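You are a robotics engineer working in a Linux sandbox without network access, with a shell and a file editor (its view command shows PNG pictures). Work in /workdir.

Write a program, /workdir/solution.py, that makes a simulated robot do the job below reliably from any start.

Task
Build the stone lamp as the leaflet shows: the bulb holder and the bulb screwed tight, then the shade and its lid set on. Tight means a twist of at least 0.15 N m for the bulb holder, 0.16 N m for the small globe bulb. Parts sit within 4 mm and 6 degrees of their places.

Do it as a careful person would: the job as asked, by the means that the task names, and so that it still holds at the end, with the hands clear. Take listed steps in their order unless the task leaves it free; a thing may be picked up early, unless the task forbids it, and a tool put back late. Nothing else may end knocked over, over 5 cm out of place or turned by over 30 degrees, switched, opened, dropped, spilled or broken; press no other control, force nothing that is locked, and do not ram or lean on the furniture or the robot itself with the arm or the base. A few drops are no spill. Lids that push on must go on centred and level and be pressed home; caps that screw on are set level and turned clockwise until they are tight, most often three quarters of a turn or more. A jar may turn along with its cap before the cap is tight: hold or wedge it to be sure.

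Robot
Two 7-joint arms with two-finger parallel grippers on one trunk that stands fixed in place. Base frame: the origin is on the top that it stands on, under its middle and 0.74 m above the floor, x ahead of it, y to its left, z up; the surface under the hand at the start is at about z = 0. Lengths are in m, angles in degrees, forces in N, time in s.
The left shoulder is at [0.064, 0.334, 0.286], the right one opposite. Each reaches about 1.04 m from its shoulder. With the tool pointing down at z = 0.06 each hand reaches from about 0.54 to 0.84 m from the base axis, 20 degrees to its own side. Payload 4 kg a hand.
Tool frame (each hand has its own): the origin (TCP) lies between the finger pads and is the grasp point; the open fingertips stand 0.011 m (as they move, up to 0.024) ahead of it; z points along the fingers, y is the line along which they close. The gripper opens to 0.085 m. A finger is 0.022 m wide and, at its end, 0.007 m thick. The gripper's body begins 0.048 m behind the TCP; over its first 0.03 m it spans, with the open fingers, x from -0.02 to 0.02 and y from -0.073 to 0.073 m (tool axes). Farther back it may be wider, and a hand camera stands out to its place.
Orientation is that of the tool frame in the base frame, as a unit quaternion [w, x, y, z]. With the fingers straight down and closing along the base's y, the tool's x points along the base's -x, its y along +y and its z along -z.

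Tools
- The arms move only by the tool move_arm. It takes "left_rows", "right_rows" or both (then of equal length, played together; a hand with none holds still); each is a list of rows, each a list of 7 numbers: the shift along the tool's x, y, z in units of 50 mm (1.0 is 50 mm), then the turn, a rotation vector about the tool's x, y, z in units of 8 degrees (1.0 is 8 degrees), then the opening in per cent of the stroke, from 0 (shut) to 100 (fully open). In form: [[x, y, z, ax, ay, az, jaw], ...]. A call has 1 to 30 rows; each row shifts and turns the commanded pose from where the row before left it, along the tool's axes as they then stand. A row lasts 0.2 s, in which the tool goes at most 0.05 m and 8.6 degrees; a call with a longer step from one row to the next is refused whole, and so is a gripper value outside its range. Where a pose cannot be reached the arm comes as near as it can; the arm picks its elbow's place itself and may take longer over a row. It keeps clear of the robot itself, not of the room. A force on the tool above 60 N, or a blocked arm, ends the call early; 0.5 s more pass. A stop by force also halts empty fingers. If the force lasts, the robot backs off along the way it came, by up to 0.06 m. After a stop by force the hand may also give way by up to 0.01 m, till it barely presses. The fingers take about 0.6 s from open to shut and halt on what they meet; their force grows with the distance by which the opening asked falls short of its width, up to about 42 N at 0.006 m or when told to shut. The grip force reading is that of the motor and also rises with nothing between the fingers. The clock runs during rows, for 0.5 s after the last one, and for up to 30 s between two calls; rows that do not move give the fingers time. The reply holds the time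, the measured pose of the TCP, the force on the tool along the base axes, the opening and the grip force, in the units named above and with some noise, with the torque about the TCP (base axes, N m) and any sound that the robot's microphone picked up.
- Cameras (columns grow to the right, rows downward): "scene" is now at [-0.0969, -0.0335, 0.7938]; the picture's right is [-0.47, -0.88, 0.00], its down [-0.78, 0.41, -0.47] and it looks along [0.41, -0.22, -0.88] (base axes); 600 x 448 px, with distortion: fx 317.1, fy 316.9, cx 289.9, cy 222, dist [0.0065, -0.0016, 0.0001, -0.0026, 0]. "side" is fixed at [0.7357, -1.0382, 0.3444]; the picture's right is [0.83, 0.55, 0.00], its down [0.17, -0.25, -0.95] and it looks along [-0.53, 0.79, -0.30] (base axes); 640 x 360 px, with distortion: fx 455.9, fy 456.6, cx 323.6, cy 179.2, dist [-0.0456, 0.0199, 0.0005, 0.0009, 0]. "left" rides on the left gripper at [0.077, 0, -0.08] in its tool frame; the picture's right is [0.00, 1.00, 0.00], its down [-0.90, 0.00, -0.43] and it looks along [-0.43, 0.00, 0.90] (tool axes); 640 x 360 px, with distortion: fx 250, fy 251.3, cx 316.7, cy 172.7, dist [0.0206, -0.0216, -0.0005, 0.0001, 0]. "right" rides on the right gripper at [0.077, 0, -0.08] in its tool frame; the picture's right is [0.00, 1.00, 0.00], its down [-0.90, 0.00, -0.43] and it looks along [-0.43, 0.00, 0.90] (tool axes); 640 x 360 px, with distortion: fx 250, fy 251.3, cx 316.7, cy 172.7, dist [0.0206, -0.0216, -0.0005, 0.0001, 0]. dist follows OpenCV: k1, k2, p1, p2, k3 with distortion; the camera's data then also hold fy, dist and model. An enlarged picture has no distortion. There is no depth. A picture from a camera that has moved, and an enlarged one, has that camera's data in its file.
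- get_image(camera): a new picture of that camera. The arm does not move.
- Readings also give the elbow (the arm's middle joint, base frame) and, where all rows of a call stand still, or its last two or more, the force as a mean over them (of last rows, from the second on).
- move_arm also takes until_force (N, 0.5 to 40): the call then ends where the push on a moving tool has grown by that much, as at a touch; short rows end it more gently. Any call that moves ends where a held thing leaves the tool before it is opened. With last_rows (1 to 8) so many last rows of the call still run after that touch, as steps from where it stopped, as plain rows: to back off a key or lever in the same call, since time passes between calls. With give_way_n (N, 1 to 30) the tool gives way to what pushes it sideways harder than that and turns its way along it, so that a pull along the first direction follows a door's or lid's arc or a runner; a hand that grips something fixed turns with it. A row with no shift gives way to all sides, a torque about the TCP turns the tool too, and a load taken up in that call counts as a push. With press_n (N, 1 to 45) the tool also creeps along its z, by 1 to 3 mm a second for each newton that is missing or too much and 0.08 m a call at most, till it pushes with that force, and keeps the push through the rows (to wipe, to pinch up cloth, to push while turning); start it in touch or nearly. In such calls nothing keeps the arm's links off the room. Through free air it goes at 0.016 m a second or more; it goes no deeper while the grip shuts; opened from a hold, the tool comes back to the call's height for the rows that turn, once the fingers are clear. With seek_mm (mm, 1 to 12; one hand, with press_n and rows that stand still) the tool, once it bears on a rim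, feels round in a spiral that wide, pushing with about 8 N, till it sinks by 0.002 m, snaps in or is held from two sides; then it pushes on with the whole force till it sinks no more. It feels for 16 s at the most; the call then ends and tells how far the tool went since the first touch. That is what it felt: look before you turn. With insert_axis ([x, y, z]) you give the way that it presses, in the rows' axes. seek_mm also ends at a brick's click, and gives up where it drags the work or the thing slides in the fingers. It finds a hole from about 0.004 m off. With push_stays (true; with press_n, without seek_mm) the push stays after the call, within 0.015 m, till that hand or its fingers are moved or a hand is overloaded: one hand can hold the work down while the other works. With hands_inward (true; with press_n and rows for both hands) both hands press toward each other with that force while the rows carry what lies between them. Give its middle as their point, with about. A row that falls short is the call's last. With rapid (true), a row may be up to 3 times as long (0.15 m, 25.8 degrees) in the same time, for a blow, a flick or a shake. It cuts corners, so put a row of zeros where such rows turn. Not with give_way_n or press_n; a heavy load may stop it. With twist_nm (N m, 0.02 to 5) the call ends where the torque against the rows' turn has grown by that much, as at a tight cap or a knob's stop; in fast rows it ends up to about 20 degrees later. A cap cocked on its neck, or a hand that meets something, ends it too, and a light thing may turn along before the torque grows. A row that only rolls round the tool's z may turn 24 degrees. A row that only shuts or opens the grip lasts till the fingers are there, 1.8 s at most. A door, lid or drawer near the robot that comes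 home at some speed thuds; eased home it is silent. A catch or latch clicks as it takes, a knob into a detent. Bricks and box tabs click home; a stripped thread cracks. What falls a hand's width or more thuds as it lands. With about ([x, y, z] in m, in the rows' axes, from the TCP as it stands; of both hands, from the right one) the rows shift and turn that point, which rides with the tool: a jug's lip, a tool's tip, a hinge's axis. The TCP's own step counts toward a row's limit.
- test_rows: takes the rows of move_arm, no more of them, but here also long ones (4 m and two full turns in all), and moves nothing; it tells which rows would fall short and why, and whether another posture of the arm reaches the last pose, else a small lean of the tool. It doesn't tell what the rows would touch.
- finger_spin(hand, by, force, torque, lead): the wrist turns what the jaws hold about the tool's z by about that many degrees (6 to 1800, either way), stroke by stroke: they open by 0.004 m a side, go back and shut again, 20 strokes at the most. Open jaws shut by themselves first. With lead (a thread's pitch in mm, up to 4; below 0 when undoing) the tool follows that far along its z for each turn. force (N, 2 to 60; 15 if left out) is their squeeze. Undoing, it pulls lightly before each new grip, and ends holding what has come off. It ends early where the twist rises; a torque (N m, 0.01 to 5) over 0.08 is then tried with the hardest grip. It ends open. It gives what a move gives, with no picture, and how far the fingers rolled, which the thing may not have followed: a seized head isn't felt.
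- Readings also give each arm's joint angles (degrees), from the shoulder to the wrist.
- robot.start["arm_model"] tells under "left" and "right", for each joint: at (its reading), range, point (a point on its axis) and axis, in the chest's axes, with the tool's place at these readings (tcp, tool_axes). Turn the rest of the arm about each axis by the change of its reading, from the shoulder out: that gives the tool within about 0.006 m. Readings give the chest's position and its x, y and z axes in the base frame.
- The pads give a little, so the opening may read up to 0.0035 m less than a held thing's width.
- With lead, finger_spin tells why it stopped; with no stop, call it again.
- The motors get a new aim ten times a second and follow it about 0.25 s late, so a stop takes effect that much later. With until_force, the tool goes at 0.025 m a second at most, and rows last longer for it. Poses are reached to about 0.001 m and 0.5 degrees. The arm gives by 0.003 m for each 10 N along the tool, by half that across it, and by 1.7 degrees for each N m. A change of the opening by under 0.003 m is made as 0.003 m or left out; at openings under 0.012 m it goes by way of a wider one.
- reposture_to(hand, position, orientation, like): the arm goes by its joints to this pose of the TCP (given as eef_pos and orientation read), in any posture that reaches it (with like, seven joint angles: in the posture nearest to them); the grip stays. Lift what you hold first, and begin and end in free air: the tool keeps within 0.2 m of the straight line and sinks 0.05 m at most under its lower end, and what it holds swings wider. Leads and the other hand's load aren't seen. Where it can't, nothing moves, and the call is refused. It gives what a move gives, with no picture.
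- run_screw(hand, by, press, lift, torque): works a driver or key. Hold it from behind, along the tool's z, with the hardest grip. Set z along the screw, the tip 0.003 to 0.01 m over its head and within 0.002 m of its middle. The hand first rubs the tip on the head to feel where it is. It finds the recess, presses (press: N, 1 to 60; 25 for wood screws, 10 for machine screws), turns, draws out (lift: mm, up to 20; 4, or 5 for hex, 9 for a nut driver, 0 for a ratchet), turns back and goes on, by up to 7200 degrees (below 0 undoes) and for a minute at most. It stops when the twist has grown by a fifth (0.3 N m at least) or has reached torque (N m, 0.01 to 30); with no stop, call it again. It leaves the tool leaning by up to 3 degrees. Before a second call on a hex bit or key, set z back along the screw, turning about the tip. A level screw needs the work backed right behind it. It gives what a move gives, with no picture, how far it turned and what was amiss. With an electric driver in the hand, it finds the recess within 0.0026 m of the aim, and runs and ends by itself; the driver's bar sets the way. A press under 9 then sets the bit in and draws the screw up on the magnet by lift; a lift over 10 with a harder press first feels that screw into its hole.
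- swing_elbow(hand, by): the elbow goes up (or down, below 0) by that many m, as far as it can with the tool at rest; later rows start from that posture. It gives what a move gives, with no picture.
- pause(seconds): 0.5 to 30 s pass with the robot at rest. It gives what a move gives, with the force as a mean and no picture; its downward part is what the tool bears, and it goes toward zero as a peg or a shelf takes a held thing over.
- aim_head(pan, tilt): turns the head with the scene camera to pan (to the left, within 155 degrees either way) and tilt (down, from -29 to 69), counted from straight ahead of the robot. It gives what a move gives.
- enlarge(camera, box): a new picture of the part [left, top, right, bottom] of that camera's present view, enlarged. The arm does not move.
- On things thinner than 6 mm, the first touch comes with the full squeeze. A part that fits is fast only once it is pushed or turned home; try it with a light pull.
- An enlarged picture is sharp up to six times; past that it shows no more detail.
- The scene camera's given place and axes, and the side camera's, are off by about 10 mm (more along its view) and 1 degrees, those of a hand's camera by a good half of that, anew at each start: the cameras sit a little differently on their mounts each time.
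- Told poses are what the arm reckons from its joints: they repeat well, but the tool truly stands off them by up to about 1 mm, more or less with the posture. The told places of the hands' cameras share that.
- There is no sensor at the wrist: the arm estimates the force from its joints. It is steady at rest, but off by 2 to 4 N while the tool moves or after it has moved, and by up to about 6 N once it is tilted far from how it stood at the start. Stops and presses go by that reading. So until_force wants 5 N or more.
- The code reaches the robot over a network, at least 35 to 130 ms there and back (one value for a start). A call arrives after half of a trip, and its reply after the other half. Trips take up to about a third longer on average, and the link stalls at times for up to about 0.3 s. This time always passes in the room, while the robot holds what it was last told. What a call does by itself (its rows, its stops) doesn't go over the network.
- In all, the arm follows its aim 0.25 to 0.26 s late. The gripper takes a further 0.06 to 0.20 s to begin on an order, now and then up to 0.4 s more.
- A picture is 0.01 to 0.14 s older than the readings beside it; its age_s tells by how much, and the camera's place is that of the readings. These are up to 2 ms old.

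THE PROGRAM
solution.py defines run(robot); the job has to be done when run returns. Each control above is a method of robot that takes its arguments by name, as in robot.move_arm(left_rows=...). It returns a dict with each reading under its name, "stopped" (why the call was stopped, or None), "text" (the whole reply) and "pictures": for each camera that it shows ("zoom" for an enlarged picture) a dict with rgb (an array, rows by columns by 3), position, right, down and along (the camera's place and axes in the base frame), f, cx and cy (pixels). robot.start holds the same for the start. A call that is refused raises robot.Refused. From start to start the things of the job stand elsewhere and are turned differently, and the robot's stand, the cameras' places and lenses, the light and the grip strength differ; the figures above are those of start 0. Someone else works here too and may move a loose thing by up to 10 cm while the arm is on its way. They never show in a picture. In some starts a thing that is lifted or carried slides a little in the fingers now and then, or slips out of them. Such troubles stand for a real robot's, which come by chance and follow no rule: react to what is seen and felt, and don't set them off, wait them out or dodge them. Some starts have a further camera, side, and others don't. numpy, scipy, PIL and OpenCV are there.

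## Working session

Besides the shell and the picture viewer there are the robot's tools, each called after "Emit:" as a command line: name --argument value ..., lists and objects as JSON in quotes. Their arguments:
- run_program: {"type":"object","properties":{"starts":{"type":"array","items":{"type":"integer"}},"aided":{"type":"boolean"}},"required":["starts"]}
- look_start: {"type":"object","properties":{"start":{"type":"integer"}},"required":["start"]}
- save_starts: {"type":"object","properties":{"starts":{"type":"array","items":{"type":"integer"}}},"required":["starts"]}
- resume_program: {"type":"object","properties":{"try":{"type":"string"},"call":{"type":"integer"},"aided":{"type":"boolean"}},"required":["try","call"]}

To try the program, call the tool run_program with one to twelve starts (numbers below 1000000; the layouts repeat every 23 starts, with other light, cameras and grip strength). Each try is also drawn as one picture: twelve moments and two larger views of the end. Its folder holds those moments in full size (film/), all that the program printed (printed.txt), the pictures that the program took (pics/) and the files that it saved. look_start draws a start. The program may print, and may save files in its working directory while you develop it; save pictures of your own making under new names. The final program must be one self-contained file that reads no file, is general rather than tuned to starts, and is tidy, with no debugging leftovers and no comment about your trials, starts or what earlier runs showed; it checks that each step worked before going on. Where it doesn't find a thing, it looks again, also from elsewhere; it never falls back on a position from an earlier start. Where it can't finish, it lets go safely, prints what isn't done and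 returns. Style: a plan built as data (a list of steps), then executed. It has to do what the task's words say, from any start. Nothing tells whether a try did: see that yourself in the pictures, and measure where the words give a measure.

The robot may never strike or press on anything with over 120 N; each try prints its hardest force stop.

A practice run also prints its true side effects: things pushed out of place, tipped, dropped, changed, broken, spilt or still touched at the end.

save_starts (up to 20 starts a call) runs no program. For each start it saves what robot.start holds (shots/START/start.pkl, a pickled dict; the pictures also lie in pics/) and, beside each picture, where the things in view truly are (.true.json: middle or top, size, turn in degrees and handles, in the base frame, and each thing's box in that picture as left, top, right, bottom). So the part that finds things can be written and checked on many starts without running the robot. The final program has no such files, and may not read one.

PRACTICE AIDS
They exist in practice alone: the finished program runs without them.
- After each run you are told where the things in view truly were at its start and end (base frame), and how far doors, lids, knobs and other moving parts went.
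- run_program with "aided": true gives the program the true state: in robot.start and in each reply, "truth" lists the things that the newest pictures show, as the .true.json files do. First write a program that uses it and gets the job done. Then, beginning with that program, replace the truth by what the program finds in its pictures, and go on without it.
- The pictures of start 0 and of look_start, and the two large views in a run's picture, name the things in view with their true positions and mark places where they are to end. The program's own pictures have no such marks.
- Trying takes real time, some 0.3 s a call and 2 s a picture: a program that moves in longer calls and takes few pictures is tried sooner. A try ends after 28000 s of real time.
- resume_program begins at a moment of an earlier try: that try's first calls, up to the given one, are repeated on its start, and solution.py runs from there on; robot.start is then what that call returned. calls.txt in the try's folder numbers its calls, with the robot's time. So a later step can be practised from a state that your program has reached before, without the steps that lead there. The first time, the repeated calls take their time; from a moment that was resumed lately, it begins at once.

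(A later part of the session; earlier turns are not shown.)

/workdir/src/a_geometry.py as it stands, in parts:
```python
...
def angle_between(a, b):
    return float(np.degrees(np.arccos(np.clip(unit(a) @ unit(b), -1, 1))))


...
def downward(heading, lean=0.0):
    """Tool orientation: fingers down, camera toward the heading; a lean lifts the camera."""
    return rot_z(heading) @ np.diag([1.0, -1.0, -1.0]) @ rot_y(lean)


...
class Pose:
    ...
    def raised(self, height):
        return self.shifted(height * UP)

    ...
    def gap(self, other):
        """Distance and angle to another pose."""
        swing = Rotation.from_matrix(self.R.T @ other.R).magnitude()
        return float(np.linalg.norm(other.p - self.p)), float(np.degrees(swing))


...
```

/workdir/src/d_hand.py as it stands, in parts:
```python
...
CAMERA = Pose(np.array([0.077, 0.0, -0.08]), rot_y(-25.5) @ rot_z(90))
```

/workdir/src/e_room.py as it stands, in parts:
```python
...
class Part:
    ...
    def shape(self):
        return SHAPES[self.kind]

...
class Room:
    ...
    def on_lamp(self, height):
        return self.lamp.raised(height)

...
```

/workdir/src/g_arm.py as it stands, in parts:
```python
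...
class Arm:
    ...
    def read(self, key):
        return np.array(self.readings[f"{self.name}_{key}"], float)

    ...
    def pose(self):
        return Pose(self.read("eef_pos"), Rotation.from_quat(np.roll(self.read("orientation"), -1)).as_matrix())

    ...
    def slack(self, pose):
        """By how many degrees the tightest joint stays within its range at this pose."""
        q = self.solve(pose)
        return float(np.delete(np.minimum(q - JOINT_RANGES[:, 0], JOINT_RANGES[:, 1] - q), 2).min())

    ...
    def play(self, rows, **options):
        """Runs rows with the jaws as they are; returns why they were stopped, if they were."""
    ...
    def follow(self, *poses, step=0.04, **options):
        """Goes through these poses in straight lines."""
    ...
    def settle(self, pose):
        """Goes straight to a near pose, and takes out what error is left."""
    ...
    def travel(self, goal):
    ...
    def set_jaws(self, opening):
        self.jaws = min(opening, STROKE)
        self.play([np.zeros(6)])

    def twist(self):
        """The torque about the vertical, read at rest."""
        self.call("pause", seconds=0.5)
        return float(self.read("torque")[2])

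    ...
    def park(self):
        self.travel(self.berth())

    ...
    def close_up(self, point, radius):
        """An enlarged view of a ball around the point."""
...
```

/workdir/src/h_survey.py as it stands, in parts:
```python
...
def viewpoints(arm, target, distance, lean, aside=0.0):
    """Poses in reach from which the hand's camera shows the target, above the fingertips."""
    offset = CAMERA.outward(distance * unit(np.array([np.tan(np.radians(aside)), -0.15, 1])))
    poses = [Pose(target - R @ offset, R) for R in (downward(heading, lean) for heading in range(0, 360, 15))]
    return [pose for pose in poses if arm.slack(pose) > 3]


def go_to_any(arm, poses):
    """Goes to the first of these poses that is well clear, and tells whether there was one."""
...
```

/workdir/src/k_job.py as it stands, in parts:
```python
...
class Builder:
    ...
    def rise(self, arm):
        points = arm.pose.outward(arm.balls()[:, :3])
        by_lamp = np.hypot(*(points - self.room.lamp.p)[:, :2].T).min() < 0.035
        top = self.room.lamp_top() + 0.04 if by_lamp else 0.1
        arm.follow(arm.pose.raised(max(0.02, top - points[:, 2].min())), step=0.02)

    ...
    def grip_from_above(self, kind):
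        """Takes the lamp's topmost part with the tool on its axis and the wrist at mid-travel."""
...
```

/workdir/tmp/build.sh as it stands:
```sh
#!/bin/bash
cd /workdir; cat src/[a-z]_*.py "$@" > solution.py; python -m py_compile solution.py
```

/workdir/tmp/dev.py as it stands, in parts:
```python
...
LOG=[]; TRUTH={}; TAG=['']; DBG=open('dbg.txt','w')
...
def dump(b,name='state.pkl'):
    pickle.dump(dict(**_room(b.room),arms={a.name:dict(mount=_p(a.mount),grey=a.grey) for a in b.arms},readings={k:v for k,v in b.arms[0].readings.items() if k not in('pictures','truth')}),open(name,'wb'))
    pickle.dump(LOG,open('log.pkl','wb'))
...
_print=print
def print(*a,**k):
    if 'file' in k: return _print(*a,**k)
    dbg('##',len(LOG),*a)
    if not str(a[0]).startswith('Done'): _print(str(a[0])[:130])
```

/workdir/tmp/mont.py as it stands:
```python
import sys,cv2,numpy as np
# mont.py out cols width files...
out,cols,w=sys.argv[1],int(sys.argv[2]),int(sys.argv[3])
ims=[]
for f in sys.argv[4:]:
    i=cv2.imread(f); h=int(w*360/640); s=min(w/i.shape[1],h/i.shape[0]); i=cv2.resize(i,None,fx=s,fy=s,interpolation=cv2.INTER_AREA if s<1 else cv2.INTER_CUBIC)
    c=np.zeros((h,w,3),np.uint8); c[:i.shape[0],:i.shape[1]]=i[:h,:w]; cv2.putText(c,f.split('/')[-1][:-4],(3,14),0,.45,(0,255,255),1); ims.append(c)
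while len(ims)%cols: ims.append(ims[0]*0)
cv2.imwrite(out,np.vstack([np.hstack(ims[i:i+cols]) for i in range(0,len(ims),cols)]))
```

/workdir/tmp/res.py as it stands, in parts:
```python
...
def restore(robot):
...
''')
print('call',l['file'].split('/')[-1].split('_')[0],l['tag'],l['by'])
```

View /workdir/tmp/a.png

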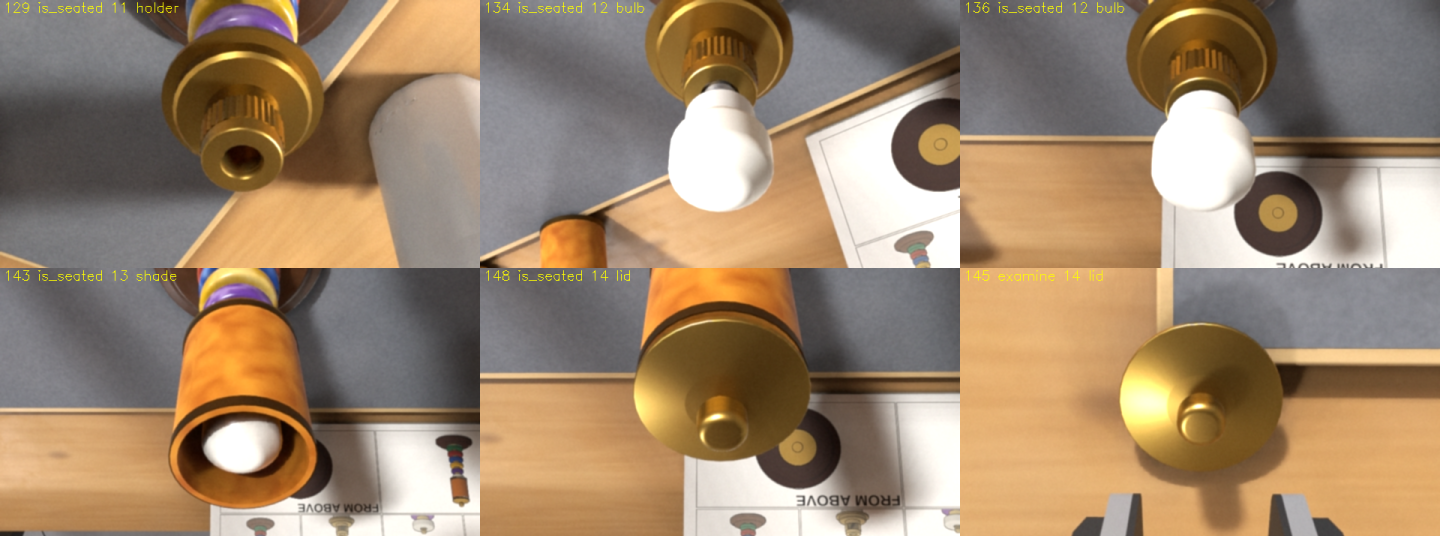

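```bash
cd /workdir && python3 - <<'E'
s=open('tmp/res.py').read()
s=s.replace("print('call',l['file'].split('/')[-1].split('_')[0],l['tag'],l['by'])","print('call',[x.split()[0] for x in open(run+'/calls.txt') if x.split()[-1]=='enlarge'][i],l['tag'],l['by'])")
open('tmp/res.py','w').write(s)
E
python3 tmp/res.py 021_start4 136
cat > tmp/x7.py <<'E'
def truth_of(*names):
    T=LOG[-1]['truth']; T=T['things'] if isinstance(T,dict) else T
    return [(x['name'][:12],x['centre'],x['yaw'],x['tilt']) for x in T or [] if any(w in x['name'] for w in names)]
def side(b,arm,z,tag,r=.03,lean=-65,d=.2):
    t=b.room.on_lamp(z).p
    go_to_any(arm,sorted(viewpoints(arm,t,d,lean),key=lambda p:arm.pose.gap(p)[1])); arm.close_up(t,r)
    _print(tag,len(LOG)-1,truth_of('lid','shade','bulb','base'))
def run(robot):
    b=restore(robot); room=b.room; arm=b.busy; room.built[-1]=('bulb',.172)
    try:
        side(b,arm,.19,'before')
        arm=b.grip_from_above('bulb')
        idle=arm.twist(); arm.set_jaws(0); z0=arm.pose.p[2]
        out=[]
        for k in range(30):
            arm.play([[0,0,0,0,0,.25]],press_n=10); out.append((round(arm.twist()-idle,2),round(1e3*(z0-arm.pose.p[2]),1)))
        _print(out)
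        arm.set_jaws(.045); b.rise(arm)
        side(b,arm,.19,'after')
    finally: dump(b)
E
tmp/build.sh tmp/dev.py tmp/restore.py tmp/x7.py
```

```text
call 489 12 bulb ['is_seated', 'screw', 'run']
```

Emit:
resume_program --try "021_start4" --call 489 --aided true

```text
start 4: the program ran to its end; ended at 1002 s after 76 calls; force stops 0; side effects: none; picture: runs/025_start4/film.png
truly, at the start (base frame, m): green stone disc middle [0.34, 0.485, 0.019], turned -90.0 degrees; brass spacer middle [0.383, 0.149, 0.017], turned 126.0 degrees; red stone disc middle [0.372, 0.316, 0.019], turned -22.0 degrees; brass spacer middle [0.239, 0.19, 0.017], turned -103.0 degrees; blue stone disc middle [0.152, 0.463, 0.019], turned 34.0 degrees; brass spacer middle [0.338, 0.126, 0.017], turned 95.0 degrees; yellow stone disc middle [0.37, 0.637, 0.007], turned -138.0 degrees; brass spacer middle [0.409, 0.22, 0.017], turned 58.0 degrees; purple stone disc middle [0.386, 0.395, 0.019], turned -87.0 degrees; brass spacer middle [0.274, -0.117, 0.011], turned 146.0 degrees; white stone disc middle [0.26, 0.448, 0.019], turned -95.0 degrees; amber lamp shade middle [0.432, 0.037, 0.046], turned 63.0 degrees; brass shade lid middle [0.423, -0.094, 0.022], turned 21.0 degrees; bulb holder middle [0.211, 0.089, 0.03], turned -79.0 degrees; small globe bulb middle [0.22, -0.065, 0.044], turned -90.0 degrees; lamp leaflet middle [0.527, 0.47, 0.133], turned -90.0 degrees
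truly, at the end (base frame, m): green stone disc middle [0.244, 0.286, 0.047], turned -36.0 degrees; brass spacer middle [0.245, 0.285, 0.102], turned 134.0 degrees; red stone disc middle [0.244, 0.286, 0.069], turned -13.0 degrees; brass spacer middle [0.244, 0.285, 0.146], turned -112.0 degrees; blue stone disc middle [0.245, 0.286, 0.091], turned -48.0 degrees; brass spacer middle [0.244, 0.285, 0.08], turned 57.0 degrees; yellow stone disc middle [0.245, 0.285, 0.113], turned 92.0 degrees; brass spacer middle [0.244, 0.286, 0.058], turned 80.0 degrees; purple stone disc middle [0.244, 0.285, 0.135], turned -79.0 degrees; brass spacer middle [0.244, 0.286, 0.124], turned 123.0 degrees; white stone disc middle [0.244, 0.285, 0.157], turned -119.0 degrees; amber lamp shade middle [0.433, 0.037, 0.046], turned 63.0 degrees; brass shade lid middle [0.425, -0.094, 0.021], turned 21.0 degrees; bulb holder middle [0.245, 0.285, 0.181], turned 109.0 degrees; small globe bulb middle [0.245, 0.285, 0.213], turned -50.0 degrees; lamp base middle [0.245, 0.285, 0.092], turned -96.0 degrees
truly, parts that move: iron heat dial turns from 0 (shut) to 270 (open) degrees: 0 at the start, 0 to 0 on the way, 0 at the end
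before 0 [('amber lamp s', [0.433, 0.037, 0.046], 63.0, 17), ('brass shade ', [0.425, -0.094, 0.021], 21.0, 21), ('bulb holder', [0.244, 0.286, 0.181], 112.0, 0), ('small globe ', [0.244, 0.286, 0.213], -48.0, 0), ('lamp base', [0.244, 0.286, 0.092], -93.0, 0)]
[(0.49, np.float64(0.0)), (0.66, np.float64(0.2)), (0.61, np.float64(0.3)), (0.48, np.float64(0.4)), (0.54, np.float64(0.6)), (0.54, np.float64(0.6)), (0.56, np.float64(0.8)), (0.41, np.float64(0.8)), (0.39, np.float64(0.9)), (0.39, np.float64(1.0)), (0.48, np.float64(1.1)), (0.51, np.float64(1.1)), (0.54, np.float64(1.2)), (0.61, np.float64(1.3)), (0.57, np.float64(1.5)), (0.55, np.float64(1.6)), (0.38, np.float64(1.8)), (0.56, np.float64(1.9)), (0.39, np.float64(2.0)), (0.47, np.float64(2.1)), (0.35, np.float64(2.1)), (0.31, np.float64(2.2)), (0.42, np.float64(2.3)), (0.53, np.float64(2.4)), (0.61, np.float64(2.5)), (0.66, np.float64(2.5)), (0.63, np.float64(2.7)), (0.64, np.float64(2.7)), (0.51, np.float64(2.8)), (0.47, np.float64(2.9))]
after 2 [('amber lamp s', [0.433, 0.037, 0.046], 63.0, 17), ('brass shade ', [0.425, -0.094, 0.021], 21.0, 20), ('bulb holder', [0.245, 0.285, 0.181], 109.0, 0), ('small globe ', [0.245, 0.285, 0.213], -50.0, 0), ('lamp base', [0.245, 0.285, 0.092], -96.0, 0)]
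```

```bash
cd /workdir && ls runs/025_start4/pics | tail; python3 tmp/mont.py tmp/a.png 2 700 $(ls runs/025_start4/pics/*zoom.png | tail -3 | sed -n '1p;3p')
```

```text
539_zoom.json
539_zoom.png
541_zoom.json
541_zoom.png
543_zoom.json
543_zoom.png
616_zoom.json
616_zoom.png
```

View /workdir/tmp/a.png

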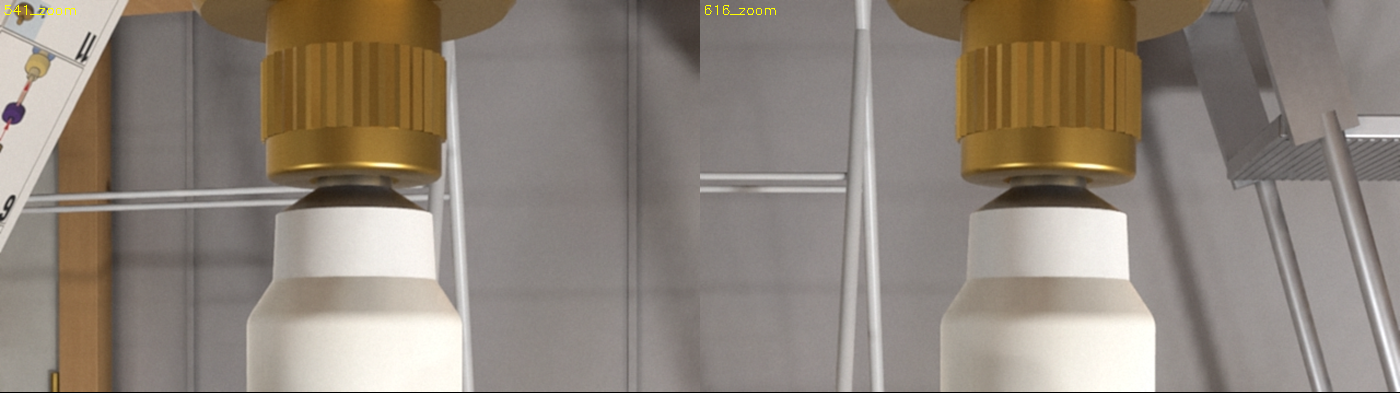

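```bash
cd /workdir && python3 tmp/res.py 021_start4 148
cat > tmp/xl.py <<'E'
def truth_of(*names):
    T=LOG[-1]['truth']; T=T['things'] if isinstance(T,dict) else T
    return [(x['name'][:12],x['centre'],x['yaw'],x['tilt']) for x in T or [] if any(w in x['name'] for w in names)]
def side(b,arm,z,tag,r=.03,lean=-65,d=.2):
    t=b.room.on_lamp(z).p
    go_to_any(arm,sorted(viewpoints(arm,t,d,lean),key=lambda p:arm.pose.gap(p)[1])); arm.close_up(t,r)
    _print(tag,len(LOG)-1,truth_of('lid','shade','bulb','base'))
E
cat > tmp/x7.py <<'E'
def run(robot):
    b=restore(robot); room=b.room; arm=b.busy; room.built.append(('lid',.23))
    try:
        arm=b.grip_from_above('lid'); arm.set_jaws(0); _print('grip',arm.opening,arm.pose.p); T=arm.pose
        arm.follow(T.raised(.12)); o=arm.other
        room.built.pop()
        # tilt the lid toward the other hand
        H=Pose(np.array([.40,.10,.36]),downward(-90,60))
        _print(arm.slack(H)); arm.travel(H)
        lid=(arm.pose@Pose(np.array([0,0,.034+.012]))).p
        poses=[p for d in (.22,.26) for l in (-60,-75,-90) for p in viewpoints(o,lid,d,l)]
        poses.sort(key=lambda p:angle_between((p@CAMERA).p-lid,arm.pose.axis))
        _print(go_to_any(o,poses),angle_between((o.pose@CAMERA).p-lid,arm.pose.axis)); o.close_up(lid,.05)
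        o.park(); arm.travel(T.raised(.08)); arm.follow(T.raised(.006),step=.02); arm.settle(T.raised(.006))
        arm.follow(T.raised(-.008),step=.003,until_force=7); _print('touch',arm.pose.p-T.p,arm.read('contact_force'))
        r=arm.play([np.zeros(6)]*10,press_n=12,seek_mm=4); _print(r,arm.pose.p-T.p,arm.read('contact_force'))
        r=arm.play([np.zeros(6)]*10,press_n=30); _print(r,arm.pose.p-T.p,arm.read('contact_force'))
        r=arm.play([[0,0,0,0,0,s*1.] for s in (1,1,-1,-1,-1,-1,1,1)],press_n=30); _print(r,arm.pose.p-T.p,arm.read('contact_force'))
        arm.set_jaws(.03); room.built.append(('lid',.23)); b.rise(arm)
        side(b,arm,.235,'after',.04)
    finally: dump(b)
E
tmp/build.sh tmp/dev.py tmp/restore.py tmp/xl.py tmp/x7.py
```

```text
call 541 14 lid ['is_seated', 'put', 'run']
```

Emit:
resume_program --try "021_start4" --call 541 --aided true

```text
start 4: the program ran to its end; ended at 1056 s after 27 calls; force stops 0; side effects: none; picture: runs/026_start4/film.png
truly, at the start (base frame, m): green stone disc middle [0.34, 0.485, 0.019], turned -90.0 degrees; brass spacer middle [0.383, 0.149, 0.017], turned 126.0 degrees; red stone disc middle [0.372, 0.316, 0.019], turned -22.0 degrees; brass spacer middle [0.239, 0.19, 0.017], turned -103.0 degrees; blue stone disc middle [0.152, 0.463, 0.019], turned 34.0 degrees; brass spacer middle [0.338, 0.126, 0.017], turned 95.0 degrees; yellow stone disc middle [0.37, 0.637, 0.007], turned -138.0 degrees; brass spacer middle [0.409, 0.22, 0.017], turned 58.0 degrees; purple stone disc middle [0.386, 0.395, 0.019], turned -87.0 degrees; brass spacer middle [0.274, -0.117, 0.011], turned 146.0 degrees; white stone disc middle [0.26, 0.448, 0.019], turned -95.0 degrees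; amber lamp shade middle [0.432, 0.037, 0.046], turned 63.0 degrees; brass shade lid middle [0.423, -0.094, 0.022], turned 21.0 degrees; bulb holder middle [0.211, 0.089, 0.03], turned -79.0 degrees; small globe bulb middle [0.22, -0.065, 0.044], turned -90.0 degrees; lamp leaflet middle [0.527, 0.47, 0.133], turned -90.0 degrees
truly, at the end (base frame, m): green stone disc middle [0.244, 0.286, 0.047], turned -34.0 degrees; red stone disc middle [0.244, 0.286, 0.069], turned -11.0 degrees; brass spacer middle [0.244, 0.285, 0.146], turned -109.0 degrees; blue stone disc middle [0.245, 0.286, 0.091], turned -46.0 degrees; yellow stone disc middle [0.245, 0.285, 0.113], turned 94.0 degrees; purple stone disc middle [0.244, 0.285, 0.135], turned -77.0 degrees; brass spacer middle [0.244, 0.286, 0.124], turned 125.0 degrees; white stone disc middle [0.244, 0.285, 0.157], turned -117.0 degrees; amber lamp shade middle [0.245, 0.285, 0.205], turned 79.0 degrees; brass shade lid middle [0.245, 0.285, 0.256], turned 54.0 degrees; bulb holder middle [0.244, 0.286, 0.181], turned 112.0 degrees; lamp base middle [0.244, 0.286, 0.092], turned -93.0 degrees; grey project board middle [0.28, 0.25, 0.014], turned -90.0 degrees; lamp leaflet middle [0.527, 0.47, 0.133], turned -90.0 degrees
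grip 0.0161 [0.2437 0.285  0.283 ]
27.27610648002363
True 13.002227755197556
touch [-0.0004 -0.0006  0.0004] [-2.4 -0.2  4.7]
None [ 8.e-04 -6.e-04 -1.e-04] [-3.6 -0.1  9.1]
None [ 0.0024 -0.0014 -0.0054] [-5.2  0.3 30.7]
None [ 0.0036 -0.0024 -0.0052] [-0.6 -0.8 28.7]
after 2 [('amber lamp s', [0.245, 0.285, 0.205], 79.0, 0), ('brass shade ', [0.245, 0.285, 0.256], 54.0, 0), ('bulb holder', [0.244, 0.286, 0.181], 112.0, 0), ('lamp base', [0.244, 0.286, 0.092], -93.0, 0)]
```

```bash
cd /workdir && python3 tmp/mont.py tmp/a.png 2 700 $(ls runs/026_start4/pics/*zoom.png | tail -2)
```

```text
(no output)
```

View /workdir/tmp/a.png

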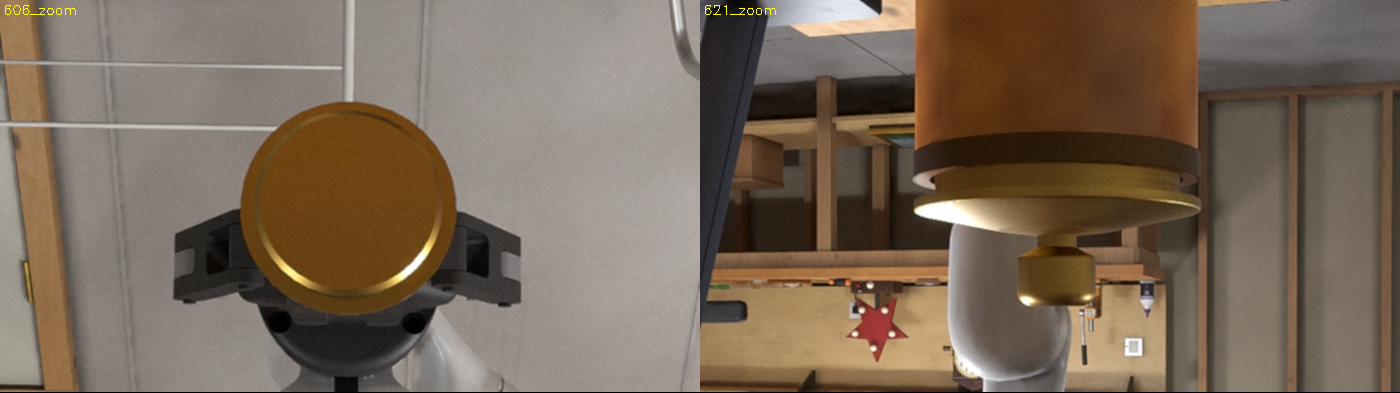

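```bash
cd /workdir && python3 - <<'E'
import cv2,numpy as np
fs=['012','013','015','016','018','019','021','022']
ims=[cv2.rotate(cv2.imread(f'runs/024_start5/pics/{f}_zoom.png'),cv2.ROTATE_180) for f in fs]
print([i.shape for i in ims])
rows=[np.hstack(ims[i:i+2]) for i in (0,2,4,6)]
cv2.imwrite('tmp/a.png',np.vstack(rows[:2])); cv2.imwrite('tmp/m0.png',np.vstack(rows[2:]))
E
```

```text
[(358, 640, 3), (358, 640, 3), (358, 640, 3), (358, 640, 3), (358, 640, 3), (358, 640, 3), (358, 640, 3), (358, 640, 3)]
```

View /workdir/tmp/a.png

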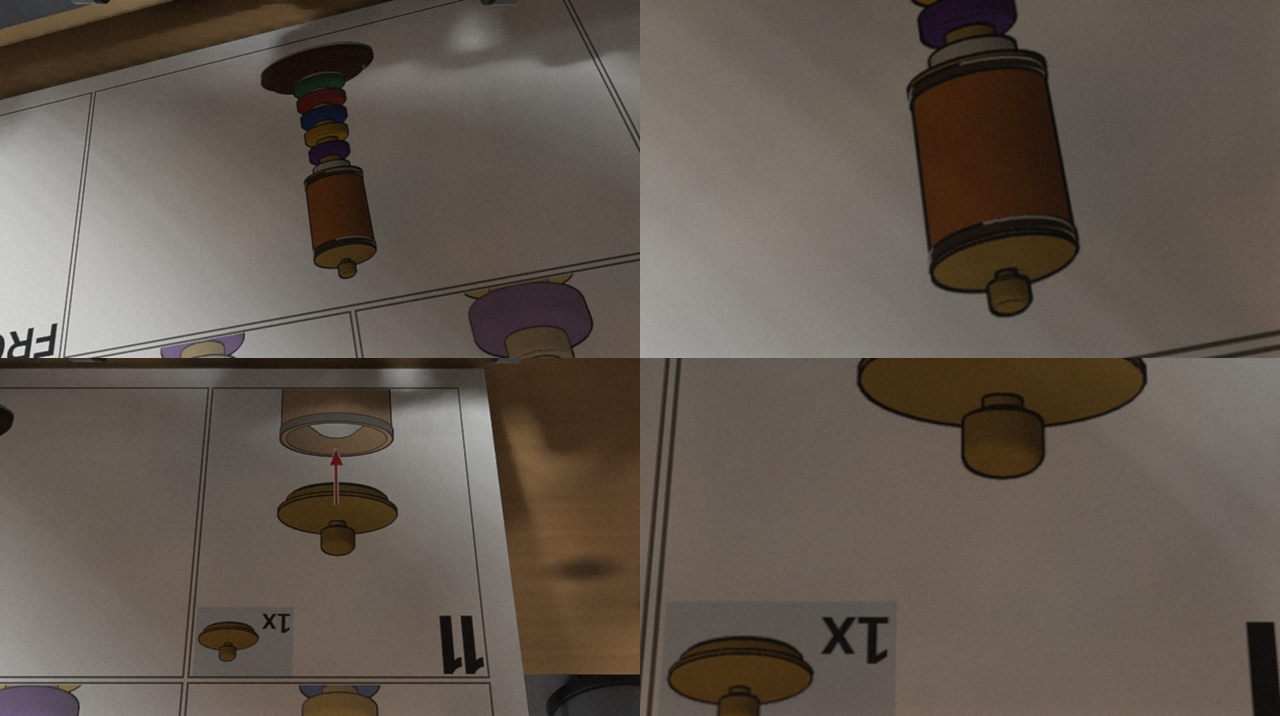

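```bash
cd /workdir && python3 - <<'E'
import cv2,numpy as np
R=lambda f:cv2.imread(f'runs/024_start5/pics/{f}_zoom.png')
g=lambda im:np.clip(im.astype(float)*1.9,0,255).astype('u1')
a=cv2.resize(g(R('013'))[20:358,170:400],None,fx=2.6,fy=2.6,interpolation=cv2.INTER_CUBIC)
b=cv2.resize(g(R('015'))[150:340,220:390],None,fx=4.6,fy=4.6,interpolation=cv2.INTER_CUBIC)
h=min(a.shape[0],b.shape[0]); cv2.imwrite('tmp/a.png',np.hstack([a[:h],b[:h]]))
cv2.imwrite('tmp/m0.png',np.vstack([np.hstack([g(R(x)) for x in p]) for p in (('018','019'),('021','022'))]))
E
```

```text
(no output)
```

View /workdir/tmp/a.png

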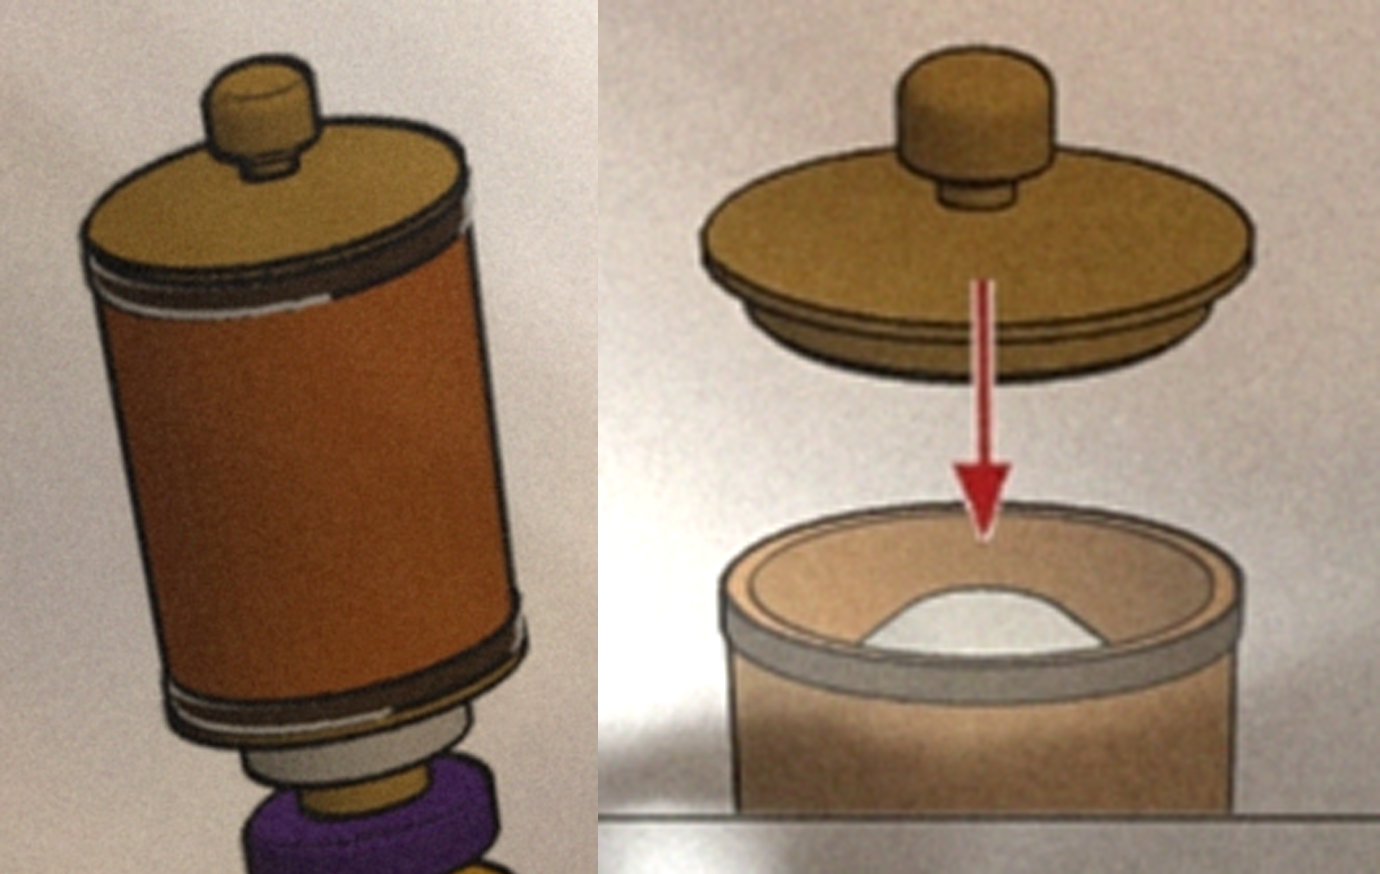

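View /workdir/tmp/m0.png

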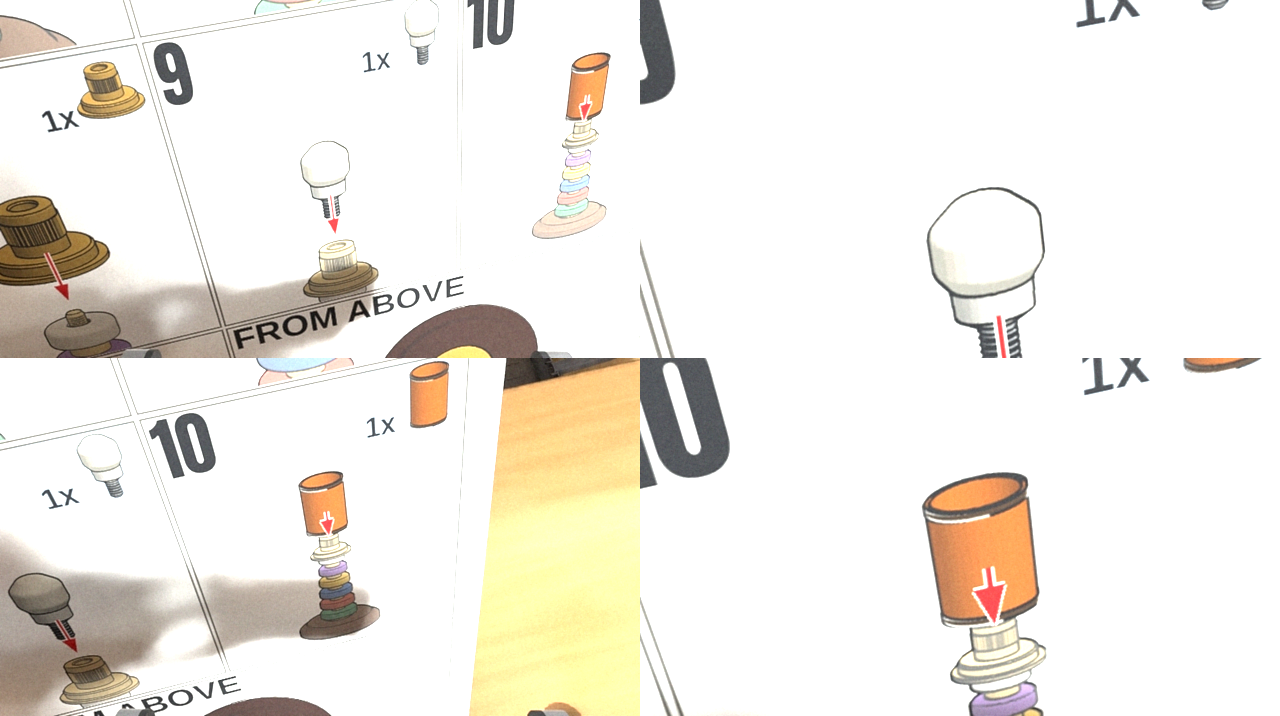

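View /workdir/start0/pics/000_scene.png

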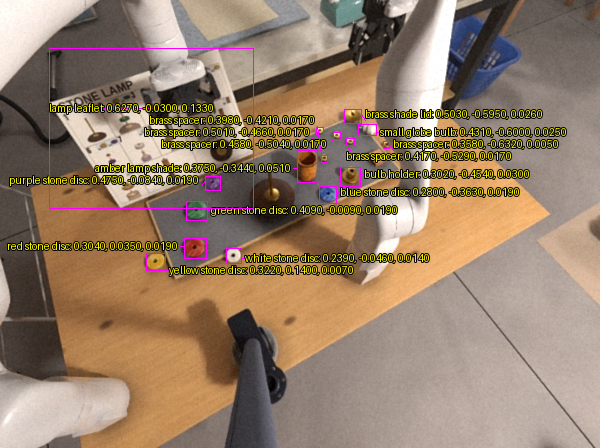

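```bash
cd /workdir && grep -l "shade" runs/01[0-9]*/printed.txt; for r in 014_start4 015_start4 018_start4; do echo == $r; cut -c1-200 runs/$r/printed.txt | grep -v "^$" | tail -42; done
```

```text
runs/017_start0/printed.txt
== 014_start4
grip right [0.2108, 0.0888, 0.0485] open 0.0276 F [-0.7, -1.8, -2.4] M [0.27, -0.15, 0.13] t 25.0
       bulb holder [0.245, 0.285, 0.194] yaw -79.0 tilt 1
       small globe bulb [0.22, -0.065, 0.044] yaw -90.0 tilt 0
       lamp base [0.245, 0.285, 0.092] yaw -90.0 tilt 0
STOPPED stopped in row 5 (right hand): the force on the tool changed by as much as was asked; the commanded pose now lies on the row's line, as far along as the tool got
down right [0.2449, 0.2853, 0.2044] open 0.0276 F [1.1, -2.5, 0.0] M [0.13, 0.01, 0.06] t 31.6
       bulb holder [0.245, 0.285, 0.186] yaw -79.0 tilt 0
       small globe bulb [0.22, -0.065, 0.044] yaw -90.0 tilt 0
       lamp base [0.245, 0.285, 0.092] yaw -90.0 tilt 0
    fingers rolled: 720.0 | strokes: 6
spin right [0.2451, 0.285, 0.2025] open 0.0415 F [1.2, -3.0, -0.6] M [0.54, 0.16, -0.13] t 90.4
       bulb holder [0.245, 0.285, 0.184] yaw -80.0 tilt 0
       small globe bulb [0.22, -0.065, 0.044] yaw -90.0 tilt 0
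       lamp base [0.245, 0.285, 0.092] yaw -90.0 tilt 0
STOPPED the twist at the wrist rose to the torque asked for
    fingers rolled: 693.0 | strokes: 7 | stopped: the twist at the wrist rose to the torque asked for
spin right [0.2448, 0.2847, 0.2009] open 0.0415 F [0.8, -2.4, -1.2] M [0.17, 0.19, 0.1] t 157.4
       bulb holder [0.245, 0.285, 0.182] yaw -75.0 tilt 0
       small globe bulb [0.22, -0.065, 0.044] yaw -90.0 tilt 0
       lamp base [0.245, 0.285, 0.092] yaw -90.0 tilt 0
grip right [0.22, -0.0647, 0.0649] open 0.0324 F [1.5, -1.4, -0.1] M [0.2, 0.26, -0.04] t 167.9
       bulb holder [0.245, 0.285, 0.182] yaw -75.0 tilt 0
       small globe bulb [0.245, 0.285, 0.234] yaw -89.0 tilt 0
       lamp base [0.245, 0.285, 0.092] yaw -90.0 tilt 0
STOPPED stopped in row 8 (right hand): the force on the tool changed by as much as was asked; the commanded pose now lies on the row's line, as far along as the tool got
down right [0.2454, 0.2853, 0.2404] open 0.0324 F [-0.1, -0.9, -0.1] M [0.12, 0.04, 0.07] t 176.3
       bulb holder [0.245, 0.285, 0.182] yaw -75.0 tilt 0
       small globe bulb [0.245, 0.285, 0.22] yaw -90.0 tilt 0
       lamp base [0.245, 0.285, 0.092] yaw -90.0 tilt 0
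    fingers rolled: 720.0 | strokes: 6
spin right [0.2452, 0.285, 0.2361] open 0.048 F [0.2, -2.6, -0.6] M [0.46, -0.2, 0.09] t 236.2
       bulb holder [0.245, 0.285, 0.182] yaw -75.0 tilt 0
       small globe bulb [0.245, 0.285, 0.216] yaw -88.0 tilt 0
       lamp base [0.245, 0.285, 0.092] yaw -90.0 tilt 0
STOPPED the twist at the wrist rose to the torque asked for
    fingers rolled: 343.0 | strokes: 5 | stopped: the twist at the wrist rose to the torque asked for
spin right [0.2456, 0.285, 0.2345] open 0.048 F [2.1, -1.5, -0.9] M [0.12, 0.24, 0.04] t 277.8
       bulb holder [0.245, 0.285, 0.182] yaw -76.0 tilt 0
       small globe bulb [0.245, 0.285, 0.213] yaw -90.0 tilt 0
       lamp base [0.245, 0.285, 0.092] yaw -90.0 tilt 0
== 015_start4
0.03
0 0.02 [('bulb ho', -76.0, 0.182), ('small g', -90.0, 0.213), ('lamp ba', -90.0, 0.092)]
0 58.2 0.09 [('bulb ho', -77.0, 0.182), ('small g', -91.0, 0.213), ('lamp ba', -90.0, 0.092)] None
1 57.2 0.15 [('bulb ho', -77.0, 0.182), ('small g', -91.0, 0.213), ('lamp ba', -90.0, 0.092)] None
2 56.5 0.2 [('bulb ho', -78.0, 0.182), ('small g', -92.0, 0.213), ('lamp ba', -90.0, 0.092)] None
3 55.2 0.19 [('bulb ho', -79.0, 0.182), ('small g', -93.0, 0.213), ('lamp ba', -90.0, 0.092)] None
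4 54.4 0.3 [('bulb ho', -79.0, 0.182), ('small g', -94.0, 0.213), ('lamp ba', -90.0, 0.092)] None
5 53.7 0.47 [('bulb ho', -79.0, 0.182), ('small g', -94.0, 0.213), ('lamp ba', -90.0, 0.092)] None
6 49.9 0.56 [('bulb ho', -81.0, 0.182), ('small g', -95.0, 0.213), ('lamp ba', -92.0, 0.092)] None
7 45.9 0.29 [('bulb ho', -84.0, 0.182), ('small g', -99.0, 0.213), ('lamp ba', -95.0, 0.092)] None
8 41.8 0.34 [('bulb ho', -88.0, 0.182), ('small g', -102.0, 0.213), ('lamp ba', -99.0, 0.092)] None
9 37.7 0.37 [('bulb ho', -91.0, 0.182), ('small g', -106.0, 0.213), ('lamp ba', -102.0, 0.092)] None
10 34.0 0.43 [('bulb ho', -94.0, 0.182), ('small g', -109.0, 0.213), ('lamp ba', -106.0, 0.092)] None
11 29.9 0.19 [('bulb ho', -98.0, 0.182), ('small g', -113.0, 0.213), ('lamp ba', -109.0, 0.092)] None
-0.11 [('bulb ho', -98.0, 0.182), ('small g', -113.0, 0.213), ('lamp ba', -109.0, 0.092)]
STOPPED the twist at the wrist rose to the torque asked for
    fingers rolled: 1.0 | strokes: 2 | stopped: the twist at the wrist rose to the torque asked for
[('bulb ho', -103.0, 0.182), ('small g', -118.0, 0.213), ('lamp ba', -117.0, 0.092)]
    fingers rolled: 60.0 | strokes: 1
[('bulb ho', -150.0, 0.182), ('small g', -164.0, 0.213), ('lamp ba', -161.0, 0.092)]
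['stopped', 'text', 't', 'chest position', 'chest axes', 'head pan, tilt', 'fingers rolled', 'strokes', 'truth', 'pictures']
== 018_start4
left [-3.2 -3.8  0.8] [-0.07 -0.24 -0.14] [0.2448 0.2845 0.012 ] 36.7 20
right [-0.   0.4 -1.8] [ 0.28  0.3  -0.59] [0.2449 0.2856 0.012 ] 70.3 38
[0.2822 0.2493 0.    ]
```

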